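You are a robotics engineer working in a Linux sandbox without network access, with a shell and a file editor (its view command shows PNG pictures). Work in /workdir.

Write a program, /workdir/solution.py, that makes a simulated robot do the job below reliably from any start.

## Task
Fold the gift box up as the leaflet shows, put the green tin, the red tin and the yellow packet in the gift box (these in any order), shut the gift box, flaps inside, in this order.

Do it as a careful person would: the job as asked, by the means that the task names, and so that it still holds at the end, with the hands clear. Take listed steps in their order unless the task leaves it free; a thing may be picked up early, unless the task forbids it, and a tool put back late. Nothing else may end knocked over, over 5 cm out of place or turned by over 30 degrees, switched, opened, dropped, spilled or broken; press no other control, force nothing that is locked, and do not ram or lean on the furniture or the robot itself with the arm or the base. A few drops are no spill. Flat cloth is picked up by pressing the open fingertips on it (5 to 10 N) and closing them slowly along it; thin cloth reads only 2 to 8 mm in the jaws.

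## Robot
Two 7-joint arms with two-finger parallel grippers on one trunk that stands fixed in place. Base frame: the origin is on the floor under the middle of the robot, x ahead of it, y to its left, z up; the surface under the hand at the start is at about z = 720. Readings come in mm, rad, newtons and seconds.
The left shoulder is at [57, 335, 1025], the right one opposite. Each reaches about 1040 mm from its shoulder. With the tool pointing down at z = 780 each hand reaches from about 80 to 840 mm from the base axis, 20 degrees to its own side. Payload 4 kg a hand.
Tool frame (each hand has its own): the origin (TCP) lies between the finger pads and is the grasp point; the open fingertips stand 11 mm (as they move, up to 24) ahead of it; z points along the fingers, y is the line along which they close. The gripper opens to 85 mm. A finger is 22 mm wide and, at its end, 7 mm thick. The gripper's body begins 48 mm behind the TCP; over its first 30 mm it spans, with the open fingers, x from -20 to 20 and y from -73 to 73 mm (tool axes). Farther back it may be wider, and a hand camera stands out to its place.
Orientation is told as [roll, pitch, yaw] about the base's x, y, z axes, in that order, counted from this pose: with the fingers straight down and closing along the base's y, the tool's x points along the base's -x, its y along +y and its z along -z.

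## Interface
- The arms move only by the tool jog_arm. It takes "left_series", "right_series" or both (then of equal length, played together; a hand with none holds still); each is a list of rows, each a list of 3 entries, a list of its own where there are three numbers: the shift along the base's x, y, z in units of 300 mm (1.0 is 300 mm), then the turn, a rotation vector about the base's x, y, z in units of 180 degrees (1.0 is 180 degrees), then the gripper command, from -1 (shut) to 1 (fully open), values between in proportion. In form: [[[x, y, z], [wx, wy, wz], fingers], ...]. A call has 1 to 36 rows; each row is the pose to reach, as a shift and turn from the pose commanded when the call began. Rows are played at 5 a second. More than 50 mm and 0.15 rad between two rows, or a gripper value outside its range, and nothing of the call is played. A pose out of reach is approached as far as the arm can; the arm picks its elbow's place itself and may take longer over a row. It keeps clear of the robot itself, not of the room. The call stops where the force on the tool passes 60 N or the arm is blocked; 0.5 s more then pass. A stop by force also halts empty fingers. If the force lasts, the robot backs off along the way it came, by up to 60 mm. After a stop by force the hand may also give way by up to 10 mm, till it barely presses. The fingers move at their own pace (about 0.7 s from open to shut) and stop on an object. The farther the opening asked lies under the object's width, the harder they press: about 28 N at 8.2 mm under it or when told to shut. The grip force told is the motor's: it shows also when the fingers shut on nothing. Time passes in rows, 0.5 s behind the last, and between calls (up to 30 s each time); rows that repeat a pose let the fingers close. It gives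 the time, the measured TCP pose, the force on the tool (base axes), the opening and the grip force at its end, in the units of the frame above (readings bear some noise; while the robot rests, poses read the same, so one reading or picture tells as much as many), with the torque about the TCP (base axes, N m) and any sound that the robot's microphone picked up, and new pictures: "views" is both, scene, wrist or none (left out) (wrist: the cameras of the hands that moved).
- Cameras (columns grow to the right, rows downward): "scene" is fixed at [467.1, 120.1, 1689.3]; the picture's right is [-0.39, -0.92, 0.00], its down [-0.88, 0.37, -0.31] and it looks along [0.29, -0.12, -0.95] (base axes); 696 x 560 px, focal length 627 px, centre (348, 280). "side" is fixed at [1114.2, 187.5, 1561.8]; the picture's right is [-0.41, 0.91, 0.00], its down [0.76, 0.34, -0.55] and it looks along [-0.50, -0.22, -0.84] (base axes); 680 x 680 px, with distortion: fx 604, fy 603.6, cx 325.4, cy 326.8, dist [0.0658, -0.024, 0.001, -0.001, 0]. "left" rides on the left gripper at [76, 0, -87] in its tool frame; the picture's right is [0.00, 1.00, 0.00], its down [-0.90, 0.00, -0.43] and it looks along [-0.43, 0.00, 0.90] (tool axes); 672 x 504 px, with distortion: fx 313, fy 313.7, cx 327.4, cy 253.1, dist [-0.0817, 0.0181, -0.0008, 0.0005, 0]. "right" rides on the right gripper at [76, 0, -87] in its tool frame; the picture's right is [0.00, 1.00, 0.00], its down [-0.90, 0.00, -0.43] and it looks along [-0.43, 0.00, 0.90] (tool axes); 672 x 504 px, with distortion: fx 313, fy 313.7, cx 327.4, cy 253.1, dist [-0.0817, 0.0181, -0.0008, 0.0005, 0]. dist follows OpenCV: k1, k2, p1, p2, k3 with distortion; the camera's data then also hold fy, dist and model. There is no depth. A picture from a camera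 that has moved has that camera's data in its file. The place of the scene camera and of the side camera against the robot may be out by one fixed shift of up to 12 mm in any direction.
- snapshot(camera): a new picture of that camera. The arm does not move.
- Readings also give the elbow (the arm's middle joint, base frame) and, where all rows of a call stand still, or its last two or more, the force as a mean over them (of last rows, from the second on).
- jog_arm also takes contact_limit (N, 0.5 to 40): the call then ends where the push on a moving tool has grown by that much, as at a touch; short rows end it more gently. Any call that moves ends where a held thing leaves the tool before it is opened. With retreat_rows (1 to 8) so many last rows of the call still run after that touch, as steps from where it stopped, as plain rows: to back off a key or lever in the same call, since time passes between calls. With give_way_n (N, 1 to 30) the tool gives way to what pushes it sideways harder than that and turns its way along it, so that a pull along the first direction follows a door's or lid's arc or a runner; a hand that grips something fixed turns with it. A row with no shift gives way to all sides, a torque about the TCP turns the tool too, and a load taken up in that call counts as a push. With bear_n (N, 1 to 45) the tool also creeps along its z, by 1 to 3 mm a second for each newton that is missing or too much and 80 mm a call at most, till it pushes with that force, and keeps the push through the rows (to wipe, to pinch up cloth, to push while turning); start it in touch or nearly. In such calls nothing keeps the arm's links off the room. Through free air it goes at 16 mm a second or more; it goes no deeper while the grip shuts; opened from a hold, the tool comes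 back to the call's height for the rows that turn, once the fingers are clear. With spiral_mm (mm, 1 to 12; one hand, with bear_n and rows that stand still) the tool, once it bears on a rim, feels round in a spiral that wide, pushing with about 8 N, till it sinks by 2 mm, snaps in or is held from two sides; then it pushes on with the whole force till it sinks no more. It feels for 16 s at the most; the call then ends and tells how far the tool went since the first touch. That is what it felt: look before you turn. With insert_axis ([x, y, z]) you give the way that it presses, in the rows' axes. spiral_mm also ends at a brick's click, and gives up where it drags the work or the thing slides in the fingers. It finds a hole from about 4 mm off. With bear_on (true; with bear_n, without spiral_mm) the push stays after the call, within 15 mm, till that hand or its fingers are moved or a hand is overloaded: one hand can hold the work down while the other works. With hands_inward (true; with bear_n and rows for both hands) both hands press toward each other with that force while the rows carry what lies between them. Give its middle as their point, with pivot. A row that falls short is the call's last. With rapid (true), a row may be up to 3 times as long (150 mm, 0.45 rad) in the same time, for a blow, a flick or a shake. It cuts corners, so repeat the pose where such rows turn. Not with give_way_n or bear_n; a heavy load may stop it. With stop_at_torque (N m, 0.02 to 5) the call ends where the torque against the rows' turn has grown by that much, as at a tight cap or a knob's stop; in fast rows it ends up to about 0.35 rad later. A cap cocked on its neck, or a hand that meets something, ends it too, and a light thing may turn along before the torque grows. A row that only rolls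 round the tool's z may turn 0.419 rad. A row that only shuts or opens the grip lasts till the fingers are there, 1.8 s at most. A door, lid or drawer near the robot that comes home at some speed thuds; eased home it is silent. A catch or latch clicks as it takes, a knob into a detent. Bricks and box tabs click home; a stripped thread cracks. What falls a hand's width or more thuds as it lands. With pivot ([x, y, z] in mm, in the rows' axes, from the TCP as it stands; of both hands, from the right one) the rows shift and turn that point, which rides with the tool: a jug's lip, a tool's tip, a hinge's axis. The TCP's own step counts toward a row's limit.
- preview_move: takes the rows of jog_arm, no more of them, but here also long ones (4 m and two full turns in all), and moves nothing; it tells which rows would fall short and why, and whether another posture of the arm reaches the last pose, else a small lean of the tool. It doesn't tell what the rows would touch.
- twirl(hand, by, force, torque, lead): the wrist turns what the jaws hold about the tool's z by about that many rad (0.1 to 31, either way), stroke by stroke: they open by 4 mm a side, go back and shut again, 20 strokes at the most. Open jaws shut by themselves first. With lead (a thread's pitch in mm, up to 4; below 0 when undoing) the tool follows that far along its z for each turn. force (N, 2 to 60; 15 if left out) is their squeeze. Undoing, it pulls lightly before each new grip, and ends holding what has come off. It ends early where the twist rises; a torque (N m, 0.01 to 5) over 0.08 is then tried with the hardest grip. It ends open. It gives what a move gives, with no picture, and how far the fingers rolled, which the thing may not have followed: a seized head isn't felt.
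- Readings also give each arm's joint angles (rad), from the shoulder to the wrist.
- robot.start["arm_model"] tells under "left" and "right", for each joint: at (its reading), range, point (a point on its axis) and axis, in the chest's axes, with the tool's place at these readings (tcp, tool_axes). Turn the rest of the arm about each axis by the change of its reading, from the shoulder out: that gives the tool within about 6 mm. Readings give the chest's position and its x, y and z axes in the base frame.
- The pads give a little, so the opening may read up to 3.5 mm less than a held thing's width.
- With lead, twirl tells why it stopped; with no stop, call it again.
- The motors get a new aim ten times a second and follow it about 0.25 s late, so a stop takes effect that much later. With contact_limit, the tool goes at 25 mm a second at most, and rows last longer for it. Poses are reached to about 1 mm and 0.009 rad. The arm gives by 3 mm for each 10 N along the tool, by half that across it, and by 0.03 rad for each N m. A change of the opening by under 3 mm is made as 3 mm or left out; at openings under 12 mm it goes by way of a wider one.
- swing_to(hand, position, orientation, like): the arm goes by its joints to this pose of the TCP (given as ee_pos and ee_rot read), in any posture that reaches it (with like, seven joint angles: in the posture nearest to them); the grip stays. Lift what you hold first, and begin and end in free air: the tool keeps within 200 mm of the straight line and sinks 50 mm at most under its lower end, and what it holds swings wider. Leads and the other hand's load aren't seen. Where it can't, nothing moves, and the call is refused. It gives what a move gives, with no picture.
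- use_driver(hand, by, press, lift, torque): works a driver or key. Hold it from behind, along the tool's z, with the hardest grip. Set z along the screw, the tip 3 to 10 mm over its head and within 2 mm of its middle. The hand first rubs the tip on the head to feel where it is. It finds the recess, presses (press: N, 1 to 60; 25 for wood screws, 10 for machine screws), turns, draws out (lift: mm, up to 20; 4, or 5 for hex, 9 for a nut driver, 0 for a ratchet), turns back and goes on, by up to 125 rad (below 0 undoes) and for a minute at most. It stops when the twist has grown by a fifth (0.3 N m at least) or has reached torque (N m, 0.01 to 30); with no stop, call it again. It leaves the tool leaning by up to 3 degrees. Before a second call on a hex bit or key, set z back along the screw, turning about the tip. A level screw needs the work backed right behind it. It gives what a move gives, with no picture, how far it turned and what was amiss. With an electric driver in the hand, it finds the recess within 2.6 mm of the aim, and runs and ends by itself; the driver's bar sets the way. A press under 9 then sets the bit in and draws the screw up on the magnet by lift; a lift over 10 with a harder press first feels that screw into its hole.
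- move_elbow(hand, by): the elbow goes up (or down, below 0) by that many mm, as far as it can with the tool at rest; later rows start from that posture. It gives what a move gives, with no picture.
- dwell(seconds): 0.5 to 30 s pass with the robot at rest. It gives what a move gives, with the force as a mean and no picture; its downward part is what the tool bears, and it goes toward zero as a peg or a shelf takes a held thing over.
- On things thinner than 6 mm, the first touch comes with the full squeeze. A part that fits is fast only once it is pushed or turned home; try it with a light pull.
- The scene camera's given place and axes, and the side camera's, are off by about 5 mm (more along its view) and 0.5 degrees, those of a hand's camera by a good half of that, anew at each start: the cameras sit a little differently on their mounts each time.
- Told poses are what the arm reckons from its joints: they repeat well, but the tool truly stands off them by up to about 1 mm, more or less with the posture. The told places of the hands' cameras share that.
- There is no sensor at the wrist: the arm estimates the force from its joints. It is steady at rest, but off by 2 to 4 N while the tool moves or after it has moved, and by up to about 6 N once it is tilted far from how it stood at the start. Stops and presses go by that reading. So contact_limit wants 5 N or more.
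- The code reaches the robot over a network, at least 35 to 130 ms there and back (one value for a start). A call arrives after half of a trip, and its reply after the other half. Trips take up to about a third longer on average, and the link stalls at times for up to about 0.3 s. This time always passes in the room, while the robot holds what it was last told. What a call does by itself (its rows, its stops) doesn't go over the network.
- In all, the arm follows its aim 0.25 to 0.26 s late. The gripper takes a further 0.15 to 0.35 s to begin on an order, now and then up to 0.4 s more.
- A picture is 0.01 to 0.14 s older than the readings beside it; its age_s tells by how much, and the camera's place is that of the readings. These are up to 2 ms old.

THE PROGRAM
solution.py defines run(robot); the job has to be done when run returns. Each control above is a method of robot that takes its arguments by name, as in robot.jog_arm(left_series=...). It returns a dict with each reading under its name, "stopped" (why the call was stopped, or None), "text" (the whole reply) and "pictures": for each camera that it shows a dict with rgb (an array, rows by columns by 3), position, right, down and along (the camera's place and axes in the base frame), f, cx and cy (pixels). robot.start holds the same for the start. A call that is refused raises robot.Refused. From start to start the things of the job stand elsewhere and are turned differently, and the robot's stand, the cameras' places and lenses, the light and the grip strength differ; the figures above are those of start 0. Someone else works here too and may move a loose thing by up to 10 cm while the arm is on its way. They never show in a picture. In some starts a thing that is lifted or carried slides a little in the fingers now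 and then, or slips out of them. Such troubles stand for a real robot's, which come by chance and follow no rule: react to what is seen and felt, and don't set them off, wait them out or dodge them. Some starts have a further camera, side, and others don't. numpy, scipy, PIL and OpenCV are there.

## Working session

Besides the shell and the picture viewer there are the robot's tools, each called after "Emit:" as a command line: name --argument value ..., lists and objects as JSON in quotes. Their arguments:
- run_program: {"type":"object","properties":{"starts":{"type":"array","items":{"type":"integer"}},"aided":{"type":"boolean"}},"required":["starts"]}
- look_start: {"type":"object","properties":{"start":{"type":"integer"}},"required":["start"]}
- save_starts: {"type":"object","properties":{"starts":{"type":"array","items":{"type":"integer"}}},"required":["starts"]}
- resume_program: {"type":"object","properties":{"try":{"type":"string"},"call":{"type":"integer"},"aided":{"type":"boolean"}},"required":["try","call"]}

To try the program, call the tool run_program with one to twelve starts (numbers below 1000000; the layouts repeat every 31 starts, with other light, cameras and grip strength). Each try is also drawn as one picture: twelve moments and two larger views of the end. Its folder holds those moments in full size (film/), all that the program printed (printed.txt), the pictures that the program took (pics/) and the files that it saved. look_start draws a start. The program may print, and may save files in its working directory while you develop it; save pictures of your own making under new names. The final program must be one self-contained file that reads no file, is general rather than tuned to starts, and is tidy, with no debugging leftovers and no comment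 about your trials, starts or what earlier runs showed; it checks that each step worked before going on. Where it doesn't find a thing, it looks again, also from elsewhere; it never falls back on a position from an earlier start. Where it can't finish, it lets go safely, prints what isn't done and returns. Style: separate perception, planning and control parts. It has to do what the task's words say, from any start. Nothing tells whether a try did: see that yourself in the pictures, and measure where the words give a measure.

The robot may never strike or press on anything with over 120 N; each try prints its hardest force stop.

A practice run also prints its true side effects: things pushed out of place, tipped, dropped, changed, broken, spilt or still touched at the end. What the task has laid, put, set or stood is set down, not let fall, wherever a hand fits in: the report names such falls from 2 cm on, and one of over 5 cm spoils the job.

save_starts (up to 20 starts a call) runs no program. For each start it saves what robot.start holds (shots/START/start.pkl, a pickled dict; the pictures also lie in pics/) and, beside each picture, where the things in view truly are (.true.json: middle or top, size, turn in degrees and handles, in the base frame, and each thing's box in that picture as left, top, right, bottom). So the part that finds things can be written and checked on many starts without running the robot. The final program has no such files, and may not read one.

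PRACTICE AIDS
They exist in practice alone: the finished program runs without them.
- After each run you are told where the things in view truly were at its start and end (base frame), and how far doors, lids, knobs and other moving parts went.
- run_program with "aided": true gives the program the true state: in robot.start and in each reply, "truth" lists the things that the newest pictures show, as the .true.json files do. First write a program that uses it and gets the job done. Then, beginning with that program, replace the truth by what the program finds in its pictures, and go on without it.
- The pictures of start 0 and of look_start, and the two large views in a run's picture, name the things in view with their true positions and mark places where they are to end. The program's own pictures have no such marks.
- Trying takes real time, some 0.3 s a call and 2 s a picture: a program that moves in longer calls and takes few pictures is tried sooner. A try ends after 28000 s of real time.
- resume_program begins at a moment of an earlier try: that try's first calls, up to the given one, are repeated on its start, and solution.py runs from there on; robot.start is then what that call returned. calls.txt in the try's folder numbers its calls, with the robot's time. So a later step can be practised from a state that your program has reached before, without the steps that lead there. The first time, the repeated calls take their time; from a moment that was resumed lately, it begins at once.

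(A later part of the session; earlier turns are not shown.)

```bash
cd /workdir && sed -n 1,520p core.py
```

```text
"""Fold a mailer box from its flat blank, fill it and shut it."""
import re
from itertools import product

import cv2
import numpy as np
from scipy.spatial.distance import cdist
from scipy.spatial.transform import Rotation

# ----------------------------------------------------------------------------
# Geometry (mm, degrees)
# ----------------------------------------------------------------------------
X, Y, UP = np.eye(3)
TABLE = 720.0
HALF = 1.5                              # half the card's thickness
TOOL_DOWN = np.diag([-1.0, 1.0, -1.0])
HANDS = ("left", "right")


class Trouble(Exception):
    """A step that did not work."""


def vec(*values):
    return np.array(values, float)


def unit(v):
    return v / np.linalg.norm(v)


def sind(a):
    return np.sin(np.radians(a))


def cosd(a):
    return np.cos(np.radians(a))


def ramp(x, x0, x1):
    return float(np.clip((x - x0) / (x1 - x0), 0.0, 1.0))


def turn(axis, degrees):
    x, y, z = axis
    k = np.array([[0, -z, y], [z, 0, -x], [-y, x, 0]])
    return np.eye(3) + sind(degrees) * k + (1 - cosd(degrees)) * k @ k


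def rotvec(matrix):
    return Rotation.from_matrix(matrix).as_rotvec()


def wrap(degrees):
    return (degrees + 180.0) % 360.0 - 180.0


class Panel:
    """A stiff piece of the blank, drawn flat: u across, v from the front wall to the lid."""

    def __init__(self, parent, hinge, out, outline):
        self.parent = parent
        self.hinge = vec(*hinge, 0)
        self.out = vec(*out, 0)
        self.outline = np.array([(u, v, 0) for u, v in outline], float)
        self.length = float(((self.outline - self.hinge) @ self.out).max())

    def mirrored(self, parent, su=1, sv=1):
        flip = vec(su, sv)
        return Panel(parent, self.hinge[:2] * flip, self.out[:2] * flip, self.outline[:, :2] * flip)


def both_sides(half):
    return half + [(-u, v) for u, v in reversed(half)]


def make_panels():
    p = {
        "base": Panel(None, (0, 0), (0, 1), both_sides([(86.5, -76.5), (86.5, 76.5)])),
        "near side": Panel("base", (86.5, 0), (1, 0), [(86.5, -73.1), (139.8, -73.1), (139.8, 73.1), (86.5, 73.1)]),
        "near back ear": Panel("near side", (114, 73.1), (0, 1),
                               [(89.8, 73.1), (138, 73.1), (138, 112), (128, 132), (89.8, 132)]),
        "front": Panel("base", (0, -76.5), (0, -1), both_sides([(88, -76.5), (88, -129.7)])),
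        "top": Panel("front", (0, -129.7), (0, -1), both_sides([(85, -129.7), (85, -136.3)])),
        "inner": Panel("top", (0, -136.3), (0, -1), both_sides(
            [(85, -136.3), (82.5, -186), (68, -186), (65, -189.2), (35, -189.2), (32, -186)])),
        "back": Panel("base", (0, 76.5), (0, 1), both_sides([(86.5, 76.5), (86.5, 129.5)])),
        "lid": Panel("back", (0, 129.5), (0, 1), both_sides([(82, 129.5), (82, 272.6)])),
        "flap": Panel("lid", (0, 272.6), (0, 1), both_sides([(78, 272.6), (66, 317)])),
        "near wing": Panel("lid", (82, 216), (1, 0),
                           [(82, 134.5), (100, 142), (112, 156), (126, 184), (126, 249), (82, 266)]),
    }
    p["near front ear"] = p["near back ear"].mirrored("near side", sv=-1)
    for name in [n for n in p if n.startswith("near")]:
        p[name.replace("near", "far")] = p[name].mirrored(p[name].parent.replace("near", "far"), su=-1)
    return p


PANELS = make_panels()
TAB = 3.2                               # how far the inner wall's tabs stand out


class Box:
    """The box's place on the table and the angle of every crease."""

    def __init__(self, x, y, yaw, angles=None):
        self.x, self.y, self.yaw = float(x), float(y), float(yaw)
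        self.angles = dict.fromkeys(PANELS, 0.0)
        self.angles.update(angles or {})

    def folded(self, angles):
        return Box(self.x, self.y, self.yaw, {**self.angles, **angles})

    def shifted(self, shift):
        return Box(self.x + shift[0], self.y + shift[1], self.yaw, self.angles)

    def frame(self, name):
        """Rotation and offset that take a panel's flat drawing to the base frame."""
        panel = PANELS[name]
        if panel.parent is None:
            return turn(UP, self.yaw), vec(self.x, self.y, TABLE + HALF)
        rot, off = self.frame(panel.parent)
        fold = turn(np.cross(panel.out, UP), self.angles[name])
        return rot @ fold, off + rot @ (panel.hinge - fold @ panel.hinge)

    def point(self, name, u, v, height=0.0):
        rot, off = self.frame(name)
        return rot @ vec(u, v, height) + off

    def crease(self, name):
        """Middle of a panel's crease, the way from it to the free edge, and the inner face's normal."""
        rot, off = self.frame(name)
        return rot @ PANELS[name].hinge + off, rot @ PANELS[name].out, rot[:, 2]

    def way(self, u, v):
        return turn(UP, self.yaw) @ vec(u, v, 0)

    def floor(self, u, v):
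        return self.point("base", u, v, HALF)

    def local(self, position):
        return (position - self.floor(0, 0)) @ turn(UP, self.yaw)


class Item:
    """A tin or the packet: the middle of its underside, and the way of its long side."""

    HEIGHT = 18.0
    SIZES = {"green tin": (56.0, 56.0), "red tin": (56.0, 56.0), "yellow packet": (78.0, 54.0)}

    def __init__(self, name, position, yaw):
        self.name, self.position, self.yaw = name, position, yaw
        self.length, self.width = self.SIZES[name]
        self.round = self.length == self.width
        self.long = turn(UP, yaw) @ X

    def reach(self, way):
        """How far it extends from its middle along a level direction."""
        if self.round:
            return self.width / 2
        return (self.length * abs(self.long @ way) + self.width * np.linalg.norm(np.cross(self.long, way))) / 2


# ----------------------------------------------------------------------------
# Planning: the gripper and the arms
# ----------------------------------------------------------------------------
TRAVEL = TABLE + 190
PAD = 11.0                              # half a finger's width
WRIST = 310.0                           # from the TCP back to the wrist's centre
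UPPER_ARM, FOREARM = 421.0, 314.0
REACH = 705.0                           # from the shoulder to the wrist, with some bend left in the elbow
SHOULDER = {"left": vec(57, 335, 1025), "right": vec(57, -335, 1025)}
PARKED = {"left": vec(380, 360, 980), "right": vec(380, -560, 980)}


def other(hand):
    return HANDS[hand == "left"]


def tip_ahead(width):
    """How far the fingertips stand ahead of the TCP."""
    return -32.85 + np.sqrt(3266 - (width / 2 - 5.8) ** 2)


def tool(camera_side, pitch=0.0):
    """Fingers down with the camera toward camera_side; pitch leans the hand that way."""
    side = unit(camera_side * vec(1, 1, 0))
    upright = np.column_stack([side, np.cross(-UP, side), -UP])
    return turn(np.cross(UP, side), pitch) @ upright


def pose(tip, rot, width, local=(0.0, 0.0)):
    """The hand's pose with a point of the fingertips' plane at tip."""
    return tip - rot @ vec(*local, tip_ahead(width)), rot, width


def raised(hand_pose, height):
    return hand_pose[0] + height * UP, *hand_pose[1:]


def stretch(hand, hand_pose):
    position, rot, _ = hand_pose
    return np.linalg.norm(position - WRIST * rot[:, 2] - SHOULDER[hand])


def above(hand, hand_pose):
    """The pose at travelling height over this one, drawn toward the shoulder if it is out of reach."""
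    position, rot, width = hand_pose
    position = vec(*position[:2], TRAVEL)
    while stretch(hand, (position, rot, width)) > REACH:
        position = position + 5 * unit((SHOULDER[hand] - position) * vec(1, 1, 0))
    return position, rot, width


def parked(hand, hand_pose):
    return PARKED[hand], tool(hand_pose[1][:, 0]), hand_pose[2]


def straight(start, goal, count):
    """Evenly spaced poses after start, up to goal."""
    twist = rotvec(goal[1] @ start[1].T)
    return [(start[0] + part * (goal[0] - start[0]), Rotation.from_rotvec(part * twist).as_matrix() @ start[1], goal[2])
            for part in np.arange(1, count + 1) / count]


class Arm:
    """Kinematics of one arm, to choose its posture."""

    ELBOW_OUT = -0.7

    def __init__(self, start, hand):
        model, chest = start["arm_model"][hand], vec(*start["chest position"])
        self.zero = np.array(model["at"])
        self.limits = np.array(model["range"])
        self.points = np.array(model["point"]) + chest
        self.axes = np.array([unit(vec(*a)) for a in model["axis"]])
        self.tcp = vec(*model["tcp"]) + chest
        self.rot = Rotation.from_matrix(np.array(model["tool_axes"]).T).as_matrix()

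    def forward(self, joints):
        rot, off, points, axes = np.eye(3), np.zeros(3), [], []
        for point, axis, angle in zip(self.points, self.axes, joints - self.zero):
            points.append(rot @ point + off)
            axes.append(rot @ axis)
            step = turn(axis, np.degrees(angle))
            off, rot = off + rot @ (point - step @ point), rot @ step
        return rot @ self.tcp + off, rot @ self.rot, np.array(points), np.array(axes)

    def strain(self, joints):
        """Each joint's reading from -1 to 1 over its range."""
        return (joints - self.limits.mean(axis=1)) / np.ptp(self.limits, axis=1) * 2

    def solve(self, position, rot, joints, easing=34):
        """Joint angles for a pose, and how far they miss it. The first steps also ease the posture."""
        for step in range(easing + 14):
            tcp, now, points, axes = self.forward(joints)
            error = np.r_[(position - tcp) / 300, rotvec(rot @ now.T)]
            if step > easing and np.linalg.norm(error) < 1e-3:
                break
            jacobian = np.vstack([np.cross(axes, tcp - points).T / 300, axes.T])
            inverse = jacobian.T @ np.linalg.inv(jacobian @ jacobian.T + 1e-3 * np.eye(6))
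            move = inverse @ error
            if step < easing:
                ease = -0.5 * self.strain(joints) ** 21
                ease[2] += 0.5 * (self.ELBOW_OUT - joints[2])
                move += (np.eye(7) - inverse @ jacobian) @ ease
            move *= min(1.0, 0.3 / max(abs(move).max(), 1e-9))
            joints = np.clip(joints + move, self.limits[:, 0] + 0.02, self.limits[:, 1] - 0.02)
        return joints, 300 * np.linalg.norm(error)

    def posture(self, position, rot):
        """Elbow-up joint angles for a pose, with the most room left in the wrist's roll."""
        options = [self.solve(position, rot, vec(-0.1, 0.7, -0.6, 1.4, 0.3, 1.2, roll)) for roll in (-2, 0, 2)]
        return min(options, key=lambda o: o[1] + abs(self.strain(o[0])[6]) + abs(o[0][2] - self.ELBOW_OUT))[0]


def balls(hand, hand_pose):
    """Centres and radii of balls that stand for a hand and its forearm; the first four are the fingers."""
    position, rot, width = hand_pose
    tip, gap = tip_ahead(width), width / 2
    paired = [(0, gap + 3, tip - 11, 12), (0, gap + 6, tip - 28, 13), (0, gap + 12, tip - 45, 18),
              (0, 42 + gap / 4, -62, 23), (78, 24, -100, 26)]
    local = np.array([(x, s * y, z, r) for x, y, z, r in paired for s in (1, -1)]
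                     + [(0, 0, -75, 34), (-8, 0, -120, 50)] + [(0, 0, -z, 47) for z in (170, 215, 260, WRIST)])
    centres = local[:, :3] @ rot.T + position
    wrist, shoulder = centres[-1], SHOULDER[hand]
    span = min(np.linalg.norm(wrist - shoulder), UPPER_ARM + FOREARM - 1)
    ahead = unit(wrist - shoulder)
    run = (span ** 2 + UPPER_ARM ** 2 - FOREARM ** 2) / (2 * span)
    bend = turn(ahead, -33 * np.sign(shoulder[1])) @ unit(UP - ahead[2] * ahead)
    elbow = shoulder + run * ahead + np.sqrt(UPPER_ARM ** 2 - run ** 2) * bend
    return np.vstack([centres, np.linspace(wrist, elbow, 7)[1:]]), np.r_[local[:, 3], [47] * 6]


def clearance(first, second):
    """The gap between two sets of balls. The first may be a stack of sets."""
    gaps = (cdist(first[0].reshape(-1, 3), second[0]) - second[1]).min(axis=1)
    return (gaps.reshape(first[0].shape[:-1]) - first[1]).min(axis=-1)


def joined(sets):
    return np.vstack([s[0] for s in sets]), np.concatenate([s[1] for s in sets])


def card_balls(box):
    """Points of the panels that stand up from the table."""
    points = []
    for name, panel in PANELS.items():
        rot, off = box.frame(name)
        rim = np.linspace(panel.outline, np.roll(panel.outline, 1, axis=0), 12).reshape(-1, 3)
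        points += [(rim.mean(axis=0) + k * (rim - rim.mean(axis=0))) @ rot.T + off for k in (0.5, 1)]
    points = np.vstack(points + [vec(0, 0, 3000)])
    points = points[points[:, 2] > TABLE + 6]
    return points, np.full(len(points), HALF)


def room_for(body, worker, card):
    """How well a holding hand keeps clear of the working hand, the raised card and the table."""
    table = (body[0][..., 6:, 2] - body[1][6:]).min(axis=-1) - TABLE
    return np.minimum.reduce([clearance(body, worker), 2 * clearance(body, card) + 15, 2 * table])


class Holds:
    """The ways in which a hand can press on a spot with shut fingers. An upright hand holds best."""

    def __init__(self, hand, arm, spot):
        self.arm, self.poses, leans = arm, [], []
        for lean, toward, camera in product((10, 20, 30, 38, 45), range(0, 360, 20), range(0, 360, 30)):
            rot = turn(turn(UP, toward) @ Y, lean) @ tool(turn(UP, camera) @ X)
            touch = pose(spot + (PAD * abs(rot[2, 0]) + 7 * abs(rot[2, 1])) * UP, rot, 0)
            if stretch(hand, touch) < REACH - 5:
                self.poses.append(touch)
                leans.append(lean)
        self.cost = 0.3 * (np.array(leans, float) - 10)
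        self.bodies = [balls(hand, touch) for touch in self.poses]

    def best(self, worker, card):
        """The best of them, as (merit, pose)."""
        if self.poses:
            room = room_for((np.array([body[0] for body in self.bodies]), self.bodies[0][1]), worker, card)
            merit = np.where(room > 8, np.minimum(room, 50) + 0.02 * np.minimum(room, 100) - self.cost, -np.inf)
            for k in np.argsort(-merit)[:40]:
                if merit[k] > -np.inf and abs(self.arm.strain(self.arm.posture(*self.poses[k][:2]))).max() < 0.9:
                    return merit[k], self.poses[k]
                self.cost[k] += np.inf if merit[k] > -np.inf else 0
        return -np.inf, None


def pushing_tip(origin, out, inward, length, rot, overlap):
    """Where the fingertips' middle is while they bear on a panel's outer face or on its edge."""
    side, ahead = rot[:, 0], rot[:, 2]
    if side @ out > 0:
        return origin + length * out - HALF * inward + PAD * side + overlap * ahead
    return origin + (length - overlap + 4 * (side @ out)) * out - (HALF + PAD * abs(side @ inward)) * inward


class Drawing:
    """Poses that push the flat blank toward the robot by its far edge."""

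    def __init__(self, box, camera, lean):
        self.box, self.camera = box, camera
        self.rot = tool(box.way(camera, 0), camera * lean)

    def at(self, shift, height=-1.2):
        corner = self.box.point("base", shift - 139.8, 45, height - HALF)
        return pose(corner, self.rot, 80, (self.camera * PAD, 0))

    def entry(self):
        return self.at(-12, 8)

    def push(self, distance):
        return [self.at(-12), self.at(distance), self.at(distance - 8), self.at(distance - 8, 40)]


class Raising:
    """Poses that raise a panel's free edge from the table and bend the panel over its crease.

    An edge lifted by friction alone soon slips off. So one finger lifts it a little, then the
    other one, kept low, takes it over from below.
    """

    WIDTH = 40.0
    PRELOAD = 7.0
    ON_TABLE = -1.2

    def __init__(self, box, name, angle, offset=0.0, pitch=20.0, camera=1):
        self.box, self.name, self.angle, self.pitch = box, name, angle, pitch
        origin, self.out, _ = self.shape(0).crease(name)
        self.along = np.cross(UP, self.out)
        self.origin = origin + offset * self.along
        self.length = PANELS[name].length
        self.spin = np.diag([camera, camera, 1.0])

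    def shape(self, angle):
        return self.box.folded({self.name: angle})

    def free_edge(self):
        origin, way, _ = self.box.crease(self.name)
        return origin + PANELS[self.name].length * way

    def found(self):
        """How far up the free edge already is, as an angle."""
        offset = self.free_edge() - self.origin
        return np.degrees(np.arctan2(offset[2], offset @ self.out))

    def lever(self, spot):
        """How far the push passes by a held spot. The box turns about that spot if it is far."""
        return abs((spot - self.origin) @ self.along)

    def at_edge(self, inward, height, yaw=8.0, roll=0.0):
        rot = turn(UP, -yaw) @ turn(self.out, -roll) @ tool(self.out)
        side = self.WIDTH / 2 + 3
        corner = self.origin + (self.length - inward) * self.out - side * self.along
        return pose(vec(*corner[:2], TABLE + height), rot, self.WIDTH, (-PAD, side))[0], rot @ self.spin, self.WIDTH

    def entry(self):
        return self.at_edge(-8, 8)

    def hand_over(self, inward):
        return ([self.at_edge(inward, self.ON_TABLE)] + [self.at_edge(inward, roll, 8, roll) for roll in (2, 4, 6, 8, 10)]
                + [self.at_edge(inward, 10, yaw, 10) for yaw in (6, 4, 2, 0)])

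    def first(self):
        return np.degrees(np.arcsin(9.0 / self.length))

    def overlap(self, angle):
        return 4.5 + 9.5 * ramp(angle, self.first(), 70)

    def at(self, angle):
        part = ramp(angle, self.first(), self.first() + 30)
        rot = tool(self.out, self.pitch * part)
        way, normal = cosd(angle) * self.out + sind(angle) * UP, cosd(angle) * UP - sind(angle) * self.out
        length = self.length - self.PRELOAD * (1 - ramp(angle + self.pitch, 35, 65))
        tip = pushing_tip(self.origin, way, normal, length, rot, self.overlap(angle))
        return pose(tip, turn(self.out, -10 * (1 - part)) @ rot @ self.spin, self.WIDTH)

    def arc(self, start, end, step=5):
        return [self.at(a) for a in np.linspace(start, end, int(abs(end - start) / step) + 2)]

    def bend(self):
        return self.arc(self.first() + 4, self.angle)

    def release(self):
        back = self.arc(self.angle, self.angle / 2 - 2, 10)
        return back + [(back[-1][0] + 6 * self.out + 40 * UP, *back[-1][1:])]

    def outline(self):
        """The poses that bound the room which the hand needs."""
        return [self.entry(), self.at(90), self.at(self.angle), self.at(self.angle / 2)]

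    def shapes(self):
        return [self.shape(a) for a in (90, self.angle)]


class Curling(Raising):
    """Raising for the inner wall. It is pushed near its foot, so that the top strip turns with it."""

    def __init__(self, box, pitch, camera):
        super().__init__(box, "top", 125, 0.0, pitch, camera)
        self.length += PANELS["inner"].length - TAB

    def shape(self, angle):
        return self.box.folded({"front": 0, "top": angle, "inner": 0})

    def free_edge(self):
        return self.box.point("inner", 0, -186)

    def overlap(self, angle):
        return super().overlap(angle) + 6 * ramp(angle, 70, 110)


class Lifting:
    """Poses that pinch the standing inner wall and lift the front wall with it."""

    def __init__(self, box, camera, lean):
        self.box = box
        self.side = camera * box.way(1, 0)
        self.lean = camera * lean

    def shape(self, front, upright):
        """The box with the inner wall at the angle upright to the table."""
        inner = self.box.angles["inner"]
        return self.box.folded({"front": front, "top": upright - front - inner})

    def at(self, front, upright, width, depth=25.0):
        origin, way, _ = self.shape(front, upright).crease("inner")
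        rot = np.column_stack([self.side, np.cross(-way, self.side), -way])
        return pose(origin + depth * way, turn(rot[:, 1], -self.lean) @ rot, width)

    def start(self):
        return self.box.angles["front"], sum(self.box.angles[n] for n in ("front", "top", "inner"))

    def entry(self):
        return self.at(*self.start(), 50, 75)

    def bend(self):
        return ([self.at(*self.start(), width) for width in (50, 35, 20, 8, 0, 0, 0, 0)]
                + [self.at(*angles, 0) for angles in np.linspace(self.start(), (55, 112), 12)])

    def release(self):
        return [self.at(35, 108, width) for width in (0, 30, 60, 60, 60)] + [raised(self.at(35, 108, 60), 60)]

    def outline(self):
        return [self.entry(), self.at(*self.start(), 50), self.at(55, 112, 0), self.release()[-1]]

    def shapes(self):
        return [self.shape(55, 112)]


class Tucking:
    """Poses that swing an ear into the box, then squeeze it toward its side wall.

    The first stroke pushes low with a flat pad, or else the side wall gives before the ear does.
    """

    def __init__(self, box, name, camera, angle=150.0):
        self.name, self.angle = name, angle
        self.found = box.crease(name)[0] + 50 * box.crease(name)[1]
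        self.box = box.folded({PANELS[name].parent: 90, name: 0})
        origin, self.out, self.inward = self.box.crease(name)
```

```bash
cd /workdir && sed -n 520,960p core.py
```

```text
        origin, self.out, self.inward = self.box.crease(name)
        self.origin = vec(*origin[:2], TABLE)
        self.rot = tool(camera * self.out)

    def place(self, out, inward, height, width):
        return pose(self.origin + out * self.out + inward * self.inward + height * UP, self.rot, width)

    def swung(self, angle, width=22.0):
        """The outer finger's pad on the ear."""
        return self.place(44 * cosd(angle) + HALF * sind(angle) + PAD,
                          44 * sind(angle) - HALF * cosd(angle) + width / 2, 12, width)

    def squeezed(self, angle, slack):
        """The inner finger on the ear, and the outer one slack off the side wall."""
        gap = HALF + PAD * abs(sind(angle)) + 6.5 * abs(cosd(angle))
        pad = 43 * sind(angle) - gap * cosd(angle) - 6.5
        width = float(np.clip(pad + HALF + slack, 15, 80))
        return self.place(43 * cosd(angle) + gap * sind(angle), pad - width / 2, 25, width)

    def entry(self):
        return self.place(56, min((self.found - self.origin) @ self.inward, 0), 12, 50)

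    def bend(self):
        return ([self.swung(0, 35)] + [self.swung(a) for a in range(0, 81, 8)]
                + [self.place(75, 50, 20, 30), self.place(75, -12, 25, 35)]
                + [self.squeezed(a, np.interp(a, (115, 145), (35, 0))) for a in np.arange(20, self.angle + 1, 10)])

    def release(self):
        back = [self.squeezed(a, np.interp(a, (70, 100), (15, 0))) for a in np.arange(self.angle, 59, -10)]
        return back + [raised(back[-1], 45)]

    def outline(self):
        return [self.entry(), self.swung(80), self.place(75, 50, 20, 30), self.squeezed(90, 35),
                self.squeezed(120, 30), self.squeezed(self.angle, 0), self.release()[-1]]

    def shapes(self):
        return [self.box.folded({self.name: a}) for a in (45, 90, 135)]


class Rolling:
    """Poses that scoop the front wall up with one finger, then pinch the inner wall down against it.

    The tabs drag over the floor to their slots. That takes the whole grip, so the inner finger goes
    down past the wall's free edge and pushes on the edge itself.
    """

    ALONG = -12.0
    DOUBLED = 9.6
    PALM_LEAN = 52.0

    def __init__(self, box, lean):
        self.box, self.lean = box, lean
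        self.side = box.way(-1, 0)

    def shape(self, front, roll):
        inner = min(roll, 80 + roll / 18)
        return self.box.folded({"front": front, "top": roll - inner, "inner": inner})

    def between(self, outer, inner, lean=0.0):
        """The pose with one fingertip at each of two points."""
        ahead = np.cross(unit(inner - outer), self.box.way(1, 0))
        rot = np.column_stack([self.side, np.cross(ahead, self.side), ahead])
        return pose((inner + outer) / 2, turn(rot[:, 1], lean) @ rot, np.linalg.norm(inner - outer))

    def on_front(self, front, height=33.0):
        return self.shape(front, 0).point("front", self.ALONG, -76.5 - height, -HALF)

    def scoop(self, outer, width=84.0):
        return self.between(outer, outer + width * (cosd(56) * self.box.way(0, 1) + sind(56) * UP))

    def pinch(self, roll):
        """The inner finger stays near the free edge, where it has the most leverage."""
        inner = self.shape(90, roll).point("inner", self.ALONG, -136.3 - np.interp(roll, (70, 85), (33, 41)), -HALF)
        outer = self.on_front(90, min(33, inner[2] - TABLE - HALF))
        return raised(self.between(outer, inner, self.lean * ramp(roll, 90, 130)), -5 * ramp(roll, 80, 110))

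    def astride(self, height, width, lean=None):
        """The outer finger flat on the front wall, and the fingers' lowest corners at a height over the box's floor."""
        lean = self.lean if lean is None else lean
        outer = self.on_front(90, HALF + height + PAD * sind(lean))
        return *self.between(outer, outer + self.box.way(0, max(width, self.DOUBLED)), lean)[:2], width

    def pressed(self, height, width=0.0):
        """The hand lies so far over that its palm bears on the wall's top."""
        return self.astride(height, width, self.PALM_LEAN)

    def low(self):
        return self.scoop(self.box.point("base", self.ALONG, -76.5 - 58, 12))

    def entry(self):
        position, rot, width = self.low()
        return position - 35 * rot[:, 2], rot, width

    def bend(self):
        return ([self.low()] + [self.scoop(self.on_front(front)) for front in range(30, 91, 10)]
                + [self.scoop(self.on_front(90), width) for width in (75, 65, 58, 58)]
                + [self.pinch(roll) for roll in range(70, 126, 5)]
                + [self.astride(height, 46) for height in (15, 10, 5, 0, -2)]
                + [self.astride(-1, width) for width in (41, 36, 31, 26, 21, 15, 0, 0, 0, 0)])

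    def lean_over(self):
        return [self.astride(0, 0, lean) for lean in np.linspace(self.lean, self.PALM_LEAN, 12)]

    def release(self):
        return [self.pressed(8, 11)] + [self.pressed(14, 30)] * 3 + [self.pressed(75, 30)]

    def outline(self):
        return [self.entry(), self.scoop(self.on_front(90)), self.pinch(125), self.astride(0, 46), self.pressed(5)]

    def shapes(self):
        return [self.shape(90, roll) for roll in (75, 135)]


def on_face(box, name, depth, rot, width):
    """The pose in which the fingertips bear on a panel's outer face, so far from its crease."""
    origin, way, normal = box.crease(name)
    return pose(origin + depth * way - (HALF + PAD * abs(rot[:, 0] @ normal)) * normal, rot, width)


class Erecting:
    """Poses that lift the lid by its overhanging flap till the back wall stands."""

    def __init__(self, box):
        self.box = box
        self.out = box.way(0, 1)
        self.rot = tool(self.out, 35)

    def shape(self, back):
        give = ramp(back, 0, 12)
        return self.box.folded({"back": back, "lid": 9 * give, "flap": self.box.angles["flap"] + 8 * give})

    def at(self, back, gap=0.0):
        position, rot, width = on_face(self.shape(back), "flap", 18, self.rot, 40)
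        return position + gap * self.out, rot, width

    def entry(self):
        return self.at(0, 35)

    def bend(self):
        return [self.at(0, 5), self.at(0, -2)] + [self.at(back) for back in (2, 4, 7, 10, *range(15, 91, 5))]

    def release(self):
        return [self.at(back) for back in range(85, 34, -10)] + [self.at(35, 60)]

    def outline(self):
        return [self.entry(), self.at(45), self.at(90), self.at(35, 60)]

    def shapes(self):
        return [self.shape(back) for back in (45, 90)]


class Shutting:
    """Poses that shut the lid. The right hand brings it over, and backs the box while the left one tucks the flap in."""

    FLAP = 27.0                         # how far from its crease the flap is pushed

    def __init__(self, box, swing):
        self.box, self.swing = box, swing
        self.front = tool(box.way(0, -1), 25)

    def shape(self, lid, flap=None):
        return self.box.folded({"back": 90, "lid": lid, "flap": flap or self.box.angles["flap"]})

    def behind(self, upper, lower):
        """The right hand with one fingertip at each of two points."""
        side = self.box.way(-1, 0)
        ahead = np.cross(unit(lower - upper), self.box.way(1, 0))
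        rot = np.column_stack([side, np.cross(ahead, side), ahead])
        rot = turn(rot[:, 1], self.swing) @ rot
        return pose((upper + lower) / 2, rot, np.linalg.norm(upper - lower))

    def under(self, back, depth, width, gap=0.0):
        """The upper finger alone on the lid, which is still in line with the back wall."""
        upper = self.box.folded({"back": back, "lid": 0}).point("lid", 0, 129.5 + depth, -HALF - 7) + gap * self.box.way(0, 1)
        return self.behind(upper, upper + width * (sind(25) * self.box.way(0, 1) - cosd(25) * UP))

    def astride(self, lid):
        """One finger on the lid and one behind the back wall."""
        shape = self.shape(lid)
        upper = shape.point("lid", 0, 129.5 + 48, -HALF)
        lower = shape.point("back", 0, 76.5 + 35, -HALF - 14 * (1 - ramp(lid, 5, 40)))
        return self.behind(upper, lower)

    def on_wall(self):
        """The left hand's fingertips on the front wall's top."""
        return pose(self.box.point("base", 0, -71, 58), self.front, 0, (-PAD, 0))

    def on_flap(self, lid, flap, gap=0.0):
        position, rot, width = on_face(self.shape(lid, flap), "flap", self.FLAP, self.front, 0)
        return position - gap * rot[:, 2], rot, width

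    def on_lid(self, lid, gap=0.0):
        return raised(on_face(self.shape(lid), "lid", 118, self.front, 0), gap)

    def entry(self):
        return self.under(self.box.angles["back"] - 3, 125, 12, 70)

    def bring_over(self):
        return ([self.entry()] + [self.under(back, np.interp(back, (40, 90), (125, 70)), np.interp(back, (50, 90), (12, 50)))
                                  for back in np.linspace(self.box.angles["back"], 90, 12)]
                + [self.astride(lid) for lid in (*range(10, 51, 5), 50)])

    def to_flap(self, now):
        position, rot = now
        flap = self.box.angles["flap"]
        return ([(position + 2 * UP, rot, 0)] + [(position - back * rot[:, 2], rot, 0) for back in (20, 85)]
                + [self.on_flap(48, flap, 35), self.on_flap(48, flap, 5)])

    def tuck(self):
        return [{"left": [self.on_flap(lid, flap)] * 3, "right": [self.astride(lid)] * 3}
                for lid, flap in ((50, 72), (53, 90), (57, 108), (62, 122), (67, 124), (72, 120), (78, 112))]

    def off_flap(self):
        return [self.on_flap(78, 100), self.on_flap(78, 85), self.on_flap(78, 85, 60)]

    def press_home(self):
        return {"left": [self.on_lid(78, 25)] + [self.on_lid(lid) for lid in (78, 85, 91, 91)],
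                "right": [self.astride(lid) for lid in (78, 78, 78, 78, 82, 87, 87)]}

    def right_off(self):
        position, rot, width = self.astride(87)
        return [(position - back * rot[:, 2], rot, width + 15) for back in (15, 80)]

    def left_off(self):
        return [self.on_lid(88), self.on_lid(84), self.on_lid(80, 80)]


class Carrying:
    """Poses that take an item by its sides and set it down on the box's floor."""

    LIFT = 72.0

    def __init__(self, item, box, spot, side, lean):
        self.item, self.box = item, box
        bite = (3 + PAD * sind(lean)) * UP
        self.tips = item.position + bite, box.floor(*spot) + bite
        self.rots = tool(side, -lean), tool(box.way(-1, 0), -lean)

    def at(self, part, height, slack):
        """The pose at this part of the way, with the fingers so much wider than the item."""
        rot = Rotation.from_rotvec(part * rotvec(self.rots[1] @ self.rots[0].T)).as_matrix() @ self.rots[0]
        tip = self.tips[0] + part * (self.tips[1] - self.tips[0]) + height * UP
        return pose(tip, rot, self.item.width + max(slack, 0))[0], rot, self.item.width + slack

    def entry(self):
        return self.at(0, 0, 22)

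    def grasp(self):
        return [self.at(0, 0, slack) for slack in (10, 0, -10, -10, -10, -10)]

    def carry(self):
        return [self.at(0, 15, -10)] + [self.at(part, self.LIFT, -10) for part in np.linspace(0, 1, 7)]

    def lower(self):
        return [self.at(1, height, -10) for height in (40, 15, 5, -0.5, -0.5)]

    def release(self):
        return [self.at(1, 0, 9)] * 4 + [self.at(1, 25, 9), self.at(1, self.LIFT, 9)]

    def outline(self):
        return [self.entry(), *self.carry(), self.at(1, 0, 9)]


class Nudging:
    """Poses that push an item along with two fingers."""

    def __init__(self, item, goal, side, lean):
        self.item, self.goal = item, vec(*goal[:2], item.position[2])
        self.way = unit(self.goal - item.position)
        self.rot = tool(side * self.way, side * lean)
        self.width = 20.0 if item.round else 36.0
        self.behind = item.reach(self.way) - 2 * item.round + PAD + 14 * np.tan(np.radians(max(lean, 0)))
        self.bite = 3 + PAD * abs(sind(lean))

    def at(self, position, gap=0.0, height=0.0):
        return pose(position - (self.behind + gap) * self.way + (self.bite + height) * UP, self.rot, self.width)

    def entry(self):
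        return self.at(self.item.position, 7)

    def push(self):
        return [self.at(self.goal)] * 2

    def release(self):
        return [self.at(self.goal, 5), self.at(self.goal, 5, 70)]

    def outline(self):
        return [self.entry(), self.at(self.goal)]


def work_places(edge, items):
    """Where the box is folded, and where it is filled and shut: near the table's edge, clear of the items' board."""
    row = max((a.position - b.position for a in items for b in items), key=np.linalg.norm)
    nearest = min(item.position[1] for item in items)
    board = nearest - 50 * abs(unit(row)).sum()
    x = max(edge + 90, 470)
    return Box(x, min(-220, board - 238), 180), Box(x, min(-70, board - 100, nearest - 165), 180)


def within_reach(hand, arm, poses):
    """Whether one posture of the arm serves for all the poses."""
    if max(stretch(hand, p) for p in poses) > REACH + 10:
        return False
    joints = arm.posture(*poses[0][:2])
    for position, rot, _ in poses:
        joints, miss = arm.solve(position, rot, joints, 0)
        if miss > 1 or abs(arm.strain(joints)).max() > 0.96:
            return False
    return True


def share_work(arms, plans, spots, held=None):
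    """Picks the plan, the hand for it and the other hand's hold that leave the most room.

    held is a hold that is already taken, as (hand, pose). It is kept if it leaves room enough.
    Returns the choice's merit, the plan's rank, the working hand and the holding pose.
    """
    best, holds = (-np.inf, None, None, None), {}
    for (rank, plan), hand in product(enumerate(plans), HANDS):
        costs = [1.5 * rank + 2 * order + (0.3 * plan.lever(spot) if isinstance(plan, Raising) else 0)
                 for order, spot in enumerate(spots)]
        work = plan.outline()
        work = [above(hand, work[0]), *work, above(hand, work[-1])]
        if best[0] > 48 - min(costs) or not all(within_reach(hand, arms[hand], path) for path in (work, work[:2] + plan.bend())):
            continue
        work += [p for end in (work[0], work[-1]) for p in straight(end, parked(hand, end), 6)[:4]]
        worker, card = joined([balls(hand, p) for p in work]), joined([card_balls(box) for box in plan.shapes()])
        if held and held[0] != hand and room_for(balls(*held), worker, card) > 30:
            print('share', 99, (rank, hand), 0)
            return 50, rank, hand, held[1]
        for order, cost in enumerate(costs):
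            if best[0] < 48 - cost:
                if (hand, order) not in holds:
                    holds[hand, order] = Holds(other(hand), arms[other(hand)], spots[order])
                merit, touch = holds[hand, order].best(worker, card)
                best = max(best, (merit - cost, rank, hand, touch), key=lambda choice: choice[0])
    if best[3] is not None: print('share', round(best[0]), best[1:3], round(np.degrees(np.arccos(-best[3][1][2, 2]))))
    return best


# ----------------------------------------------------------------------------
# Control
# ----------------------------------------------------------------------------
class Hands:
    """Moves the two hands through poses given as (position, rotation, opening)."""

    def __init__(self, robot):
        self.robot = robot
        self.reading = robot.start
        self.arms = {hand: Arm(robot.start, hand) for hand in HANDS}
        self.aim = {hand: (*self.measured(hand), round(self.opening(hand))) for hand in HANDS}
        self.clicks = 0

    def measured(self, hand):
        rot = Rotation.from_euler("xyz", self.reading[hand + "_ee_rot"]).as_matrix() @ TOOL_DOWN
        return vec(*self.reading[hand + "_ee_pos"]), rot

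    def force(self, hand):
        return vec(*self.reading[hand + "_contact_force"])

    def opening(self, hand):
        return self.reading[hand + "_width"]

    def note(self, reading):
        self.reading = reading
        self.clicks += reading["text"].count("click")

    def rows(self, hand, poses, step, spin):
        rows = [self.aim[hand]]
        for goal in poses:
            need = max(np.linalg.norm(goal[0] - rows[-1][0]) / step, np.linalg.norm(rotvec(goal[1] @ rows[-1][1].T)) / spin)
            rows += straight(rows[-1], goal, int(np.ceil(max(need, 1) - 1e-6)))
        return rows[1:]

    def play(self, rows, **options):
        """One call. Returns how many rows were played, and what ended the call early, if anything."""
        series = {}
        for hand, part in rows.items():
            position, rot, _ = self.aim[hand]
            series[hand + "_series"] = [[((p - position) / 300).tolist(), (rotvec(r @ rot.T) / np.pi).tolist(),
                                         float(np.clip(w / 42.5 - 1, -1, 1))] for p, r, w in part]
        self.note(self.robot.jog_arm(**series, **options))
        reason = self.reading["stopped"] or next((line for line in self.reading["text"].splitlines()
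                                                  if "short by" in line), None)
        last = re.search(r"row (\d+)", reason or "")
        played = int(last.group(1)) if last else len(part)
        self.aim.update({hand: part[played - 1] for hand, part in rows.items()})
        if reason:
            for hand in HANDS if self.reading["stopped"] else rows:
                self.aim[hand] = (*self.measured(hand), self.aim[hand][2])
        return played, reason

    def move(self, paths, step=40.0, spin=0.13, may_stop=False, **options):
        """Plays one path a hand. Returns whether they were played to their end.

        Card that slips between the fingers, or a pose that is missed by little, does not end the paths.
        """
        setbacks, still = 0, {hand: self.aim[hand] for hand in HANDS if hand not in paths}
        while True:
            rows = {hand: self.rows(hand, poses, step, spin) for hand, poses in paths.items()}
            total = max(map(len, rows.values()))
            size = min(total, 36, int(3.0 / spin))
            played, reason = self.play({hand: (r + r[-1:] * total)[:size] for hand, r in rows.items()}, **options)
            if reason:
                setbacks += 1
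                short = re.search(r"short by ([\d.]+) mm and ([\d.]+) rad", reason)
                slight = "left the tool" in reason or short and float(short[1]) < 4 and float(short[2]) < 0.15
                if may_stop and not short:
                    return False
                if not slight or setbacks > 12:
                    raise Trouble(reason)
                for hand, aim in still.items():
                    if self.aim[hand] is not aim:
                        self.play({hand: self.rows(hand, [aim], 10, spin)})
            if played >= total:
                return True
            paths = {hand: r[played:] or r[-1:] for hand, r in rows.items()}

    def shifted(self, hand, shift, width=None):
        position, rot, now = self.aim[hand]
        return position + shift, rot, now if width is None else width

    def grip(self, hand, width):
        self.move({hand: [self.shifted(hand, 0, width)] * 4})

    def press(self, hand, goal, newtons, rest):
        """Goes down to a pose that lies in the work, then corrects it till the hand pushes straight down that hard."""
        self.move({hand: [goal]}, step=6)
        for _ in range(3):
            missing = newtons * UP - (self.force(hand) - rest)
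            if np.linalg.norm(missing) < 5:
                break
            position = self.measured(hand)[0]
            give = position - self.aim[hand][0] + np.clip(0.6 * missing, -10, 10)
            give *= min(1.0, 29 / np.linalg.norm(give))
            self.move({hand: [(position - give, *goal[1:])]}, step=6)

    def wait(self, seconds):
        self.note(self.robot.dwell(seconds=seconds))

    def rise(self, hand):
```

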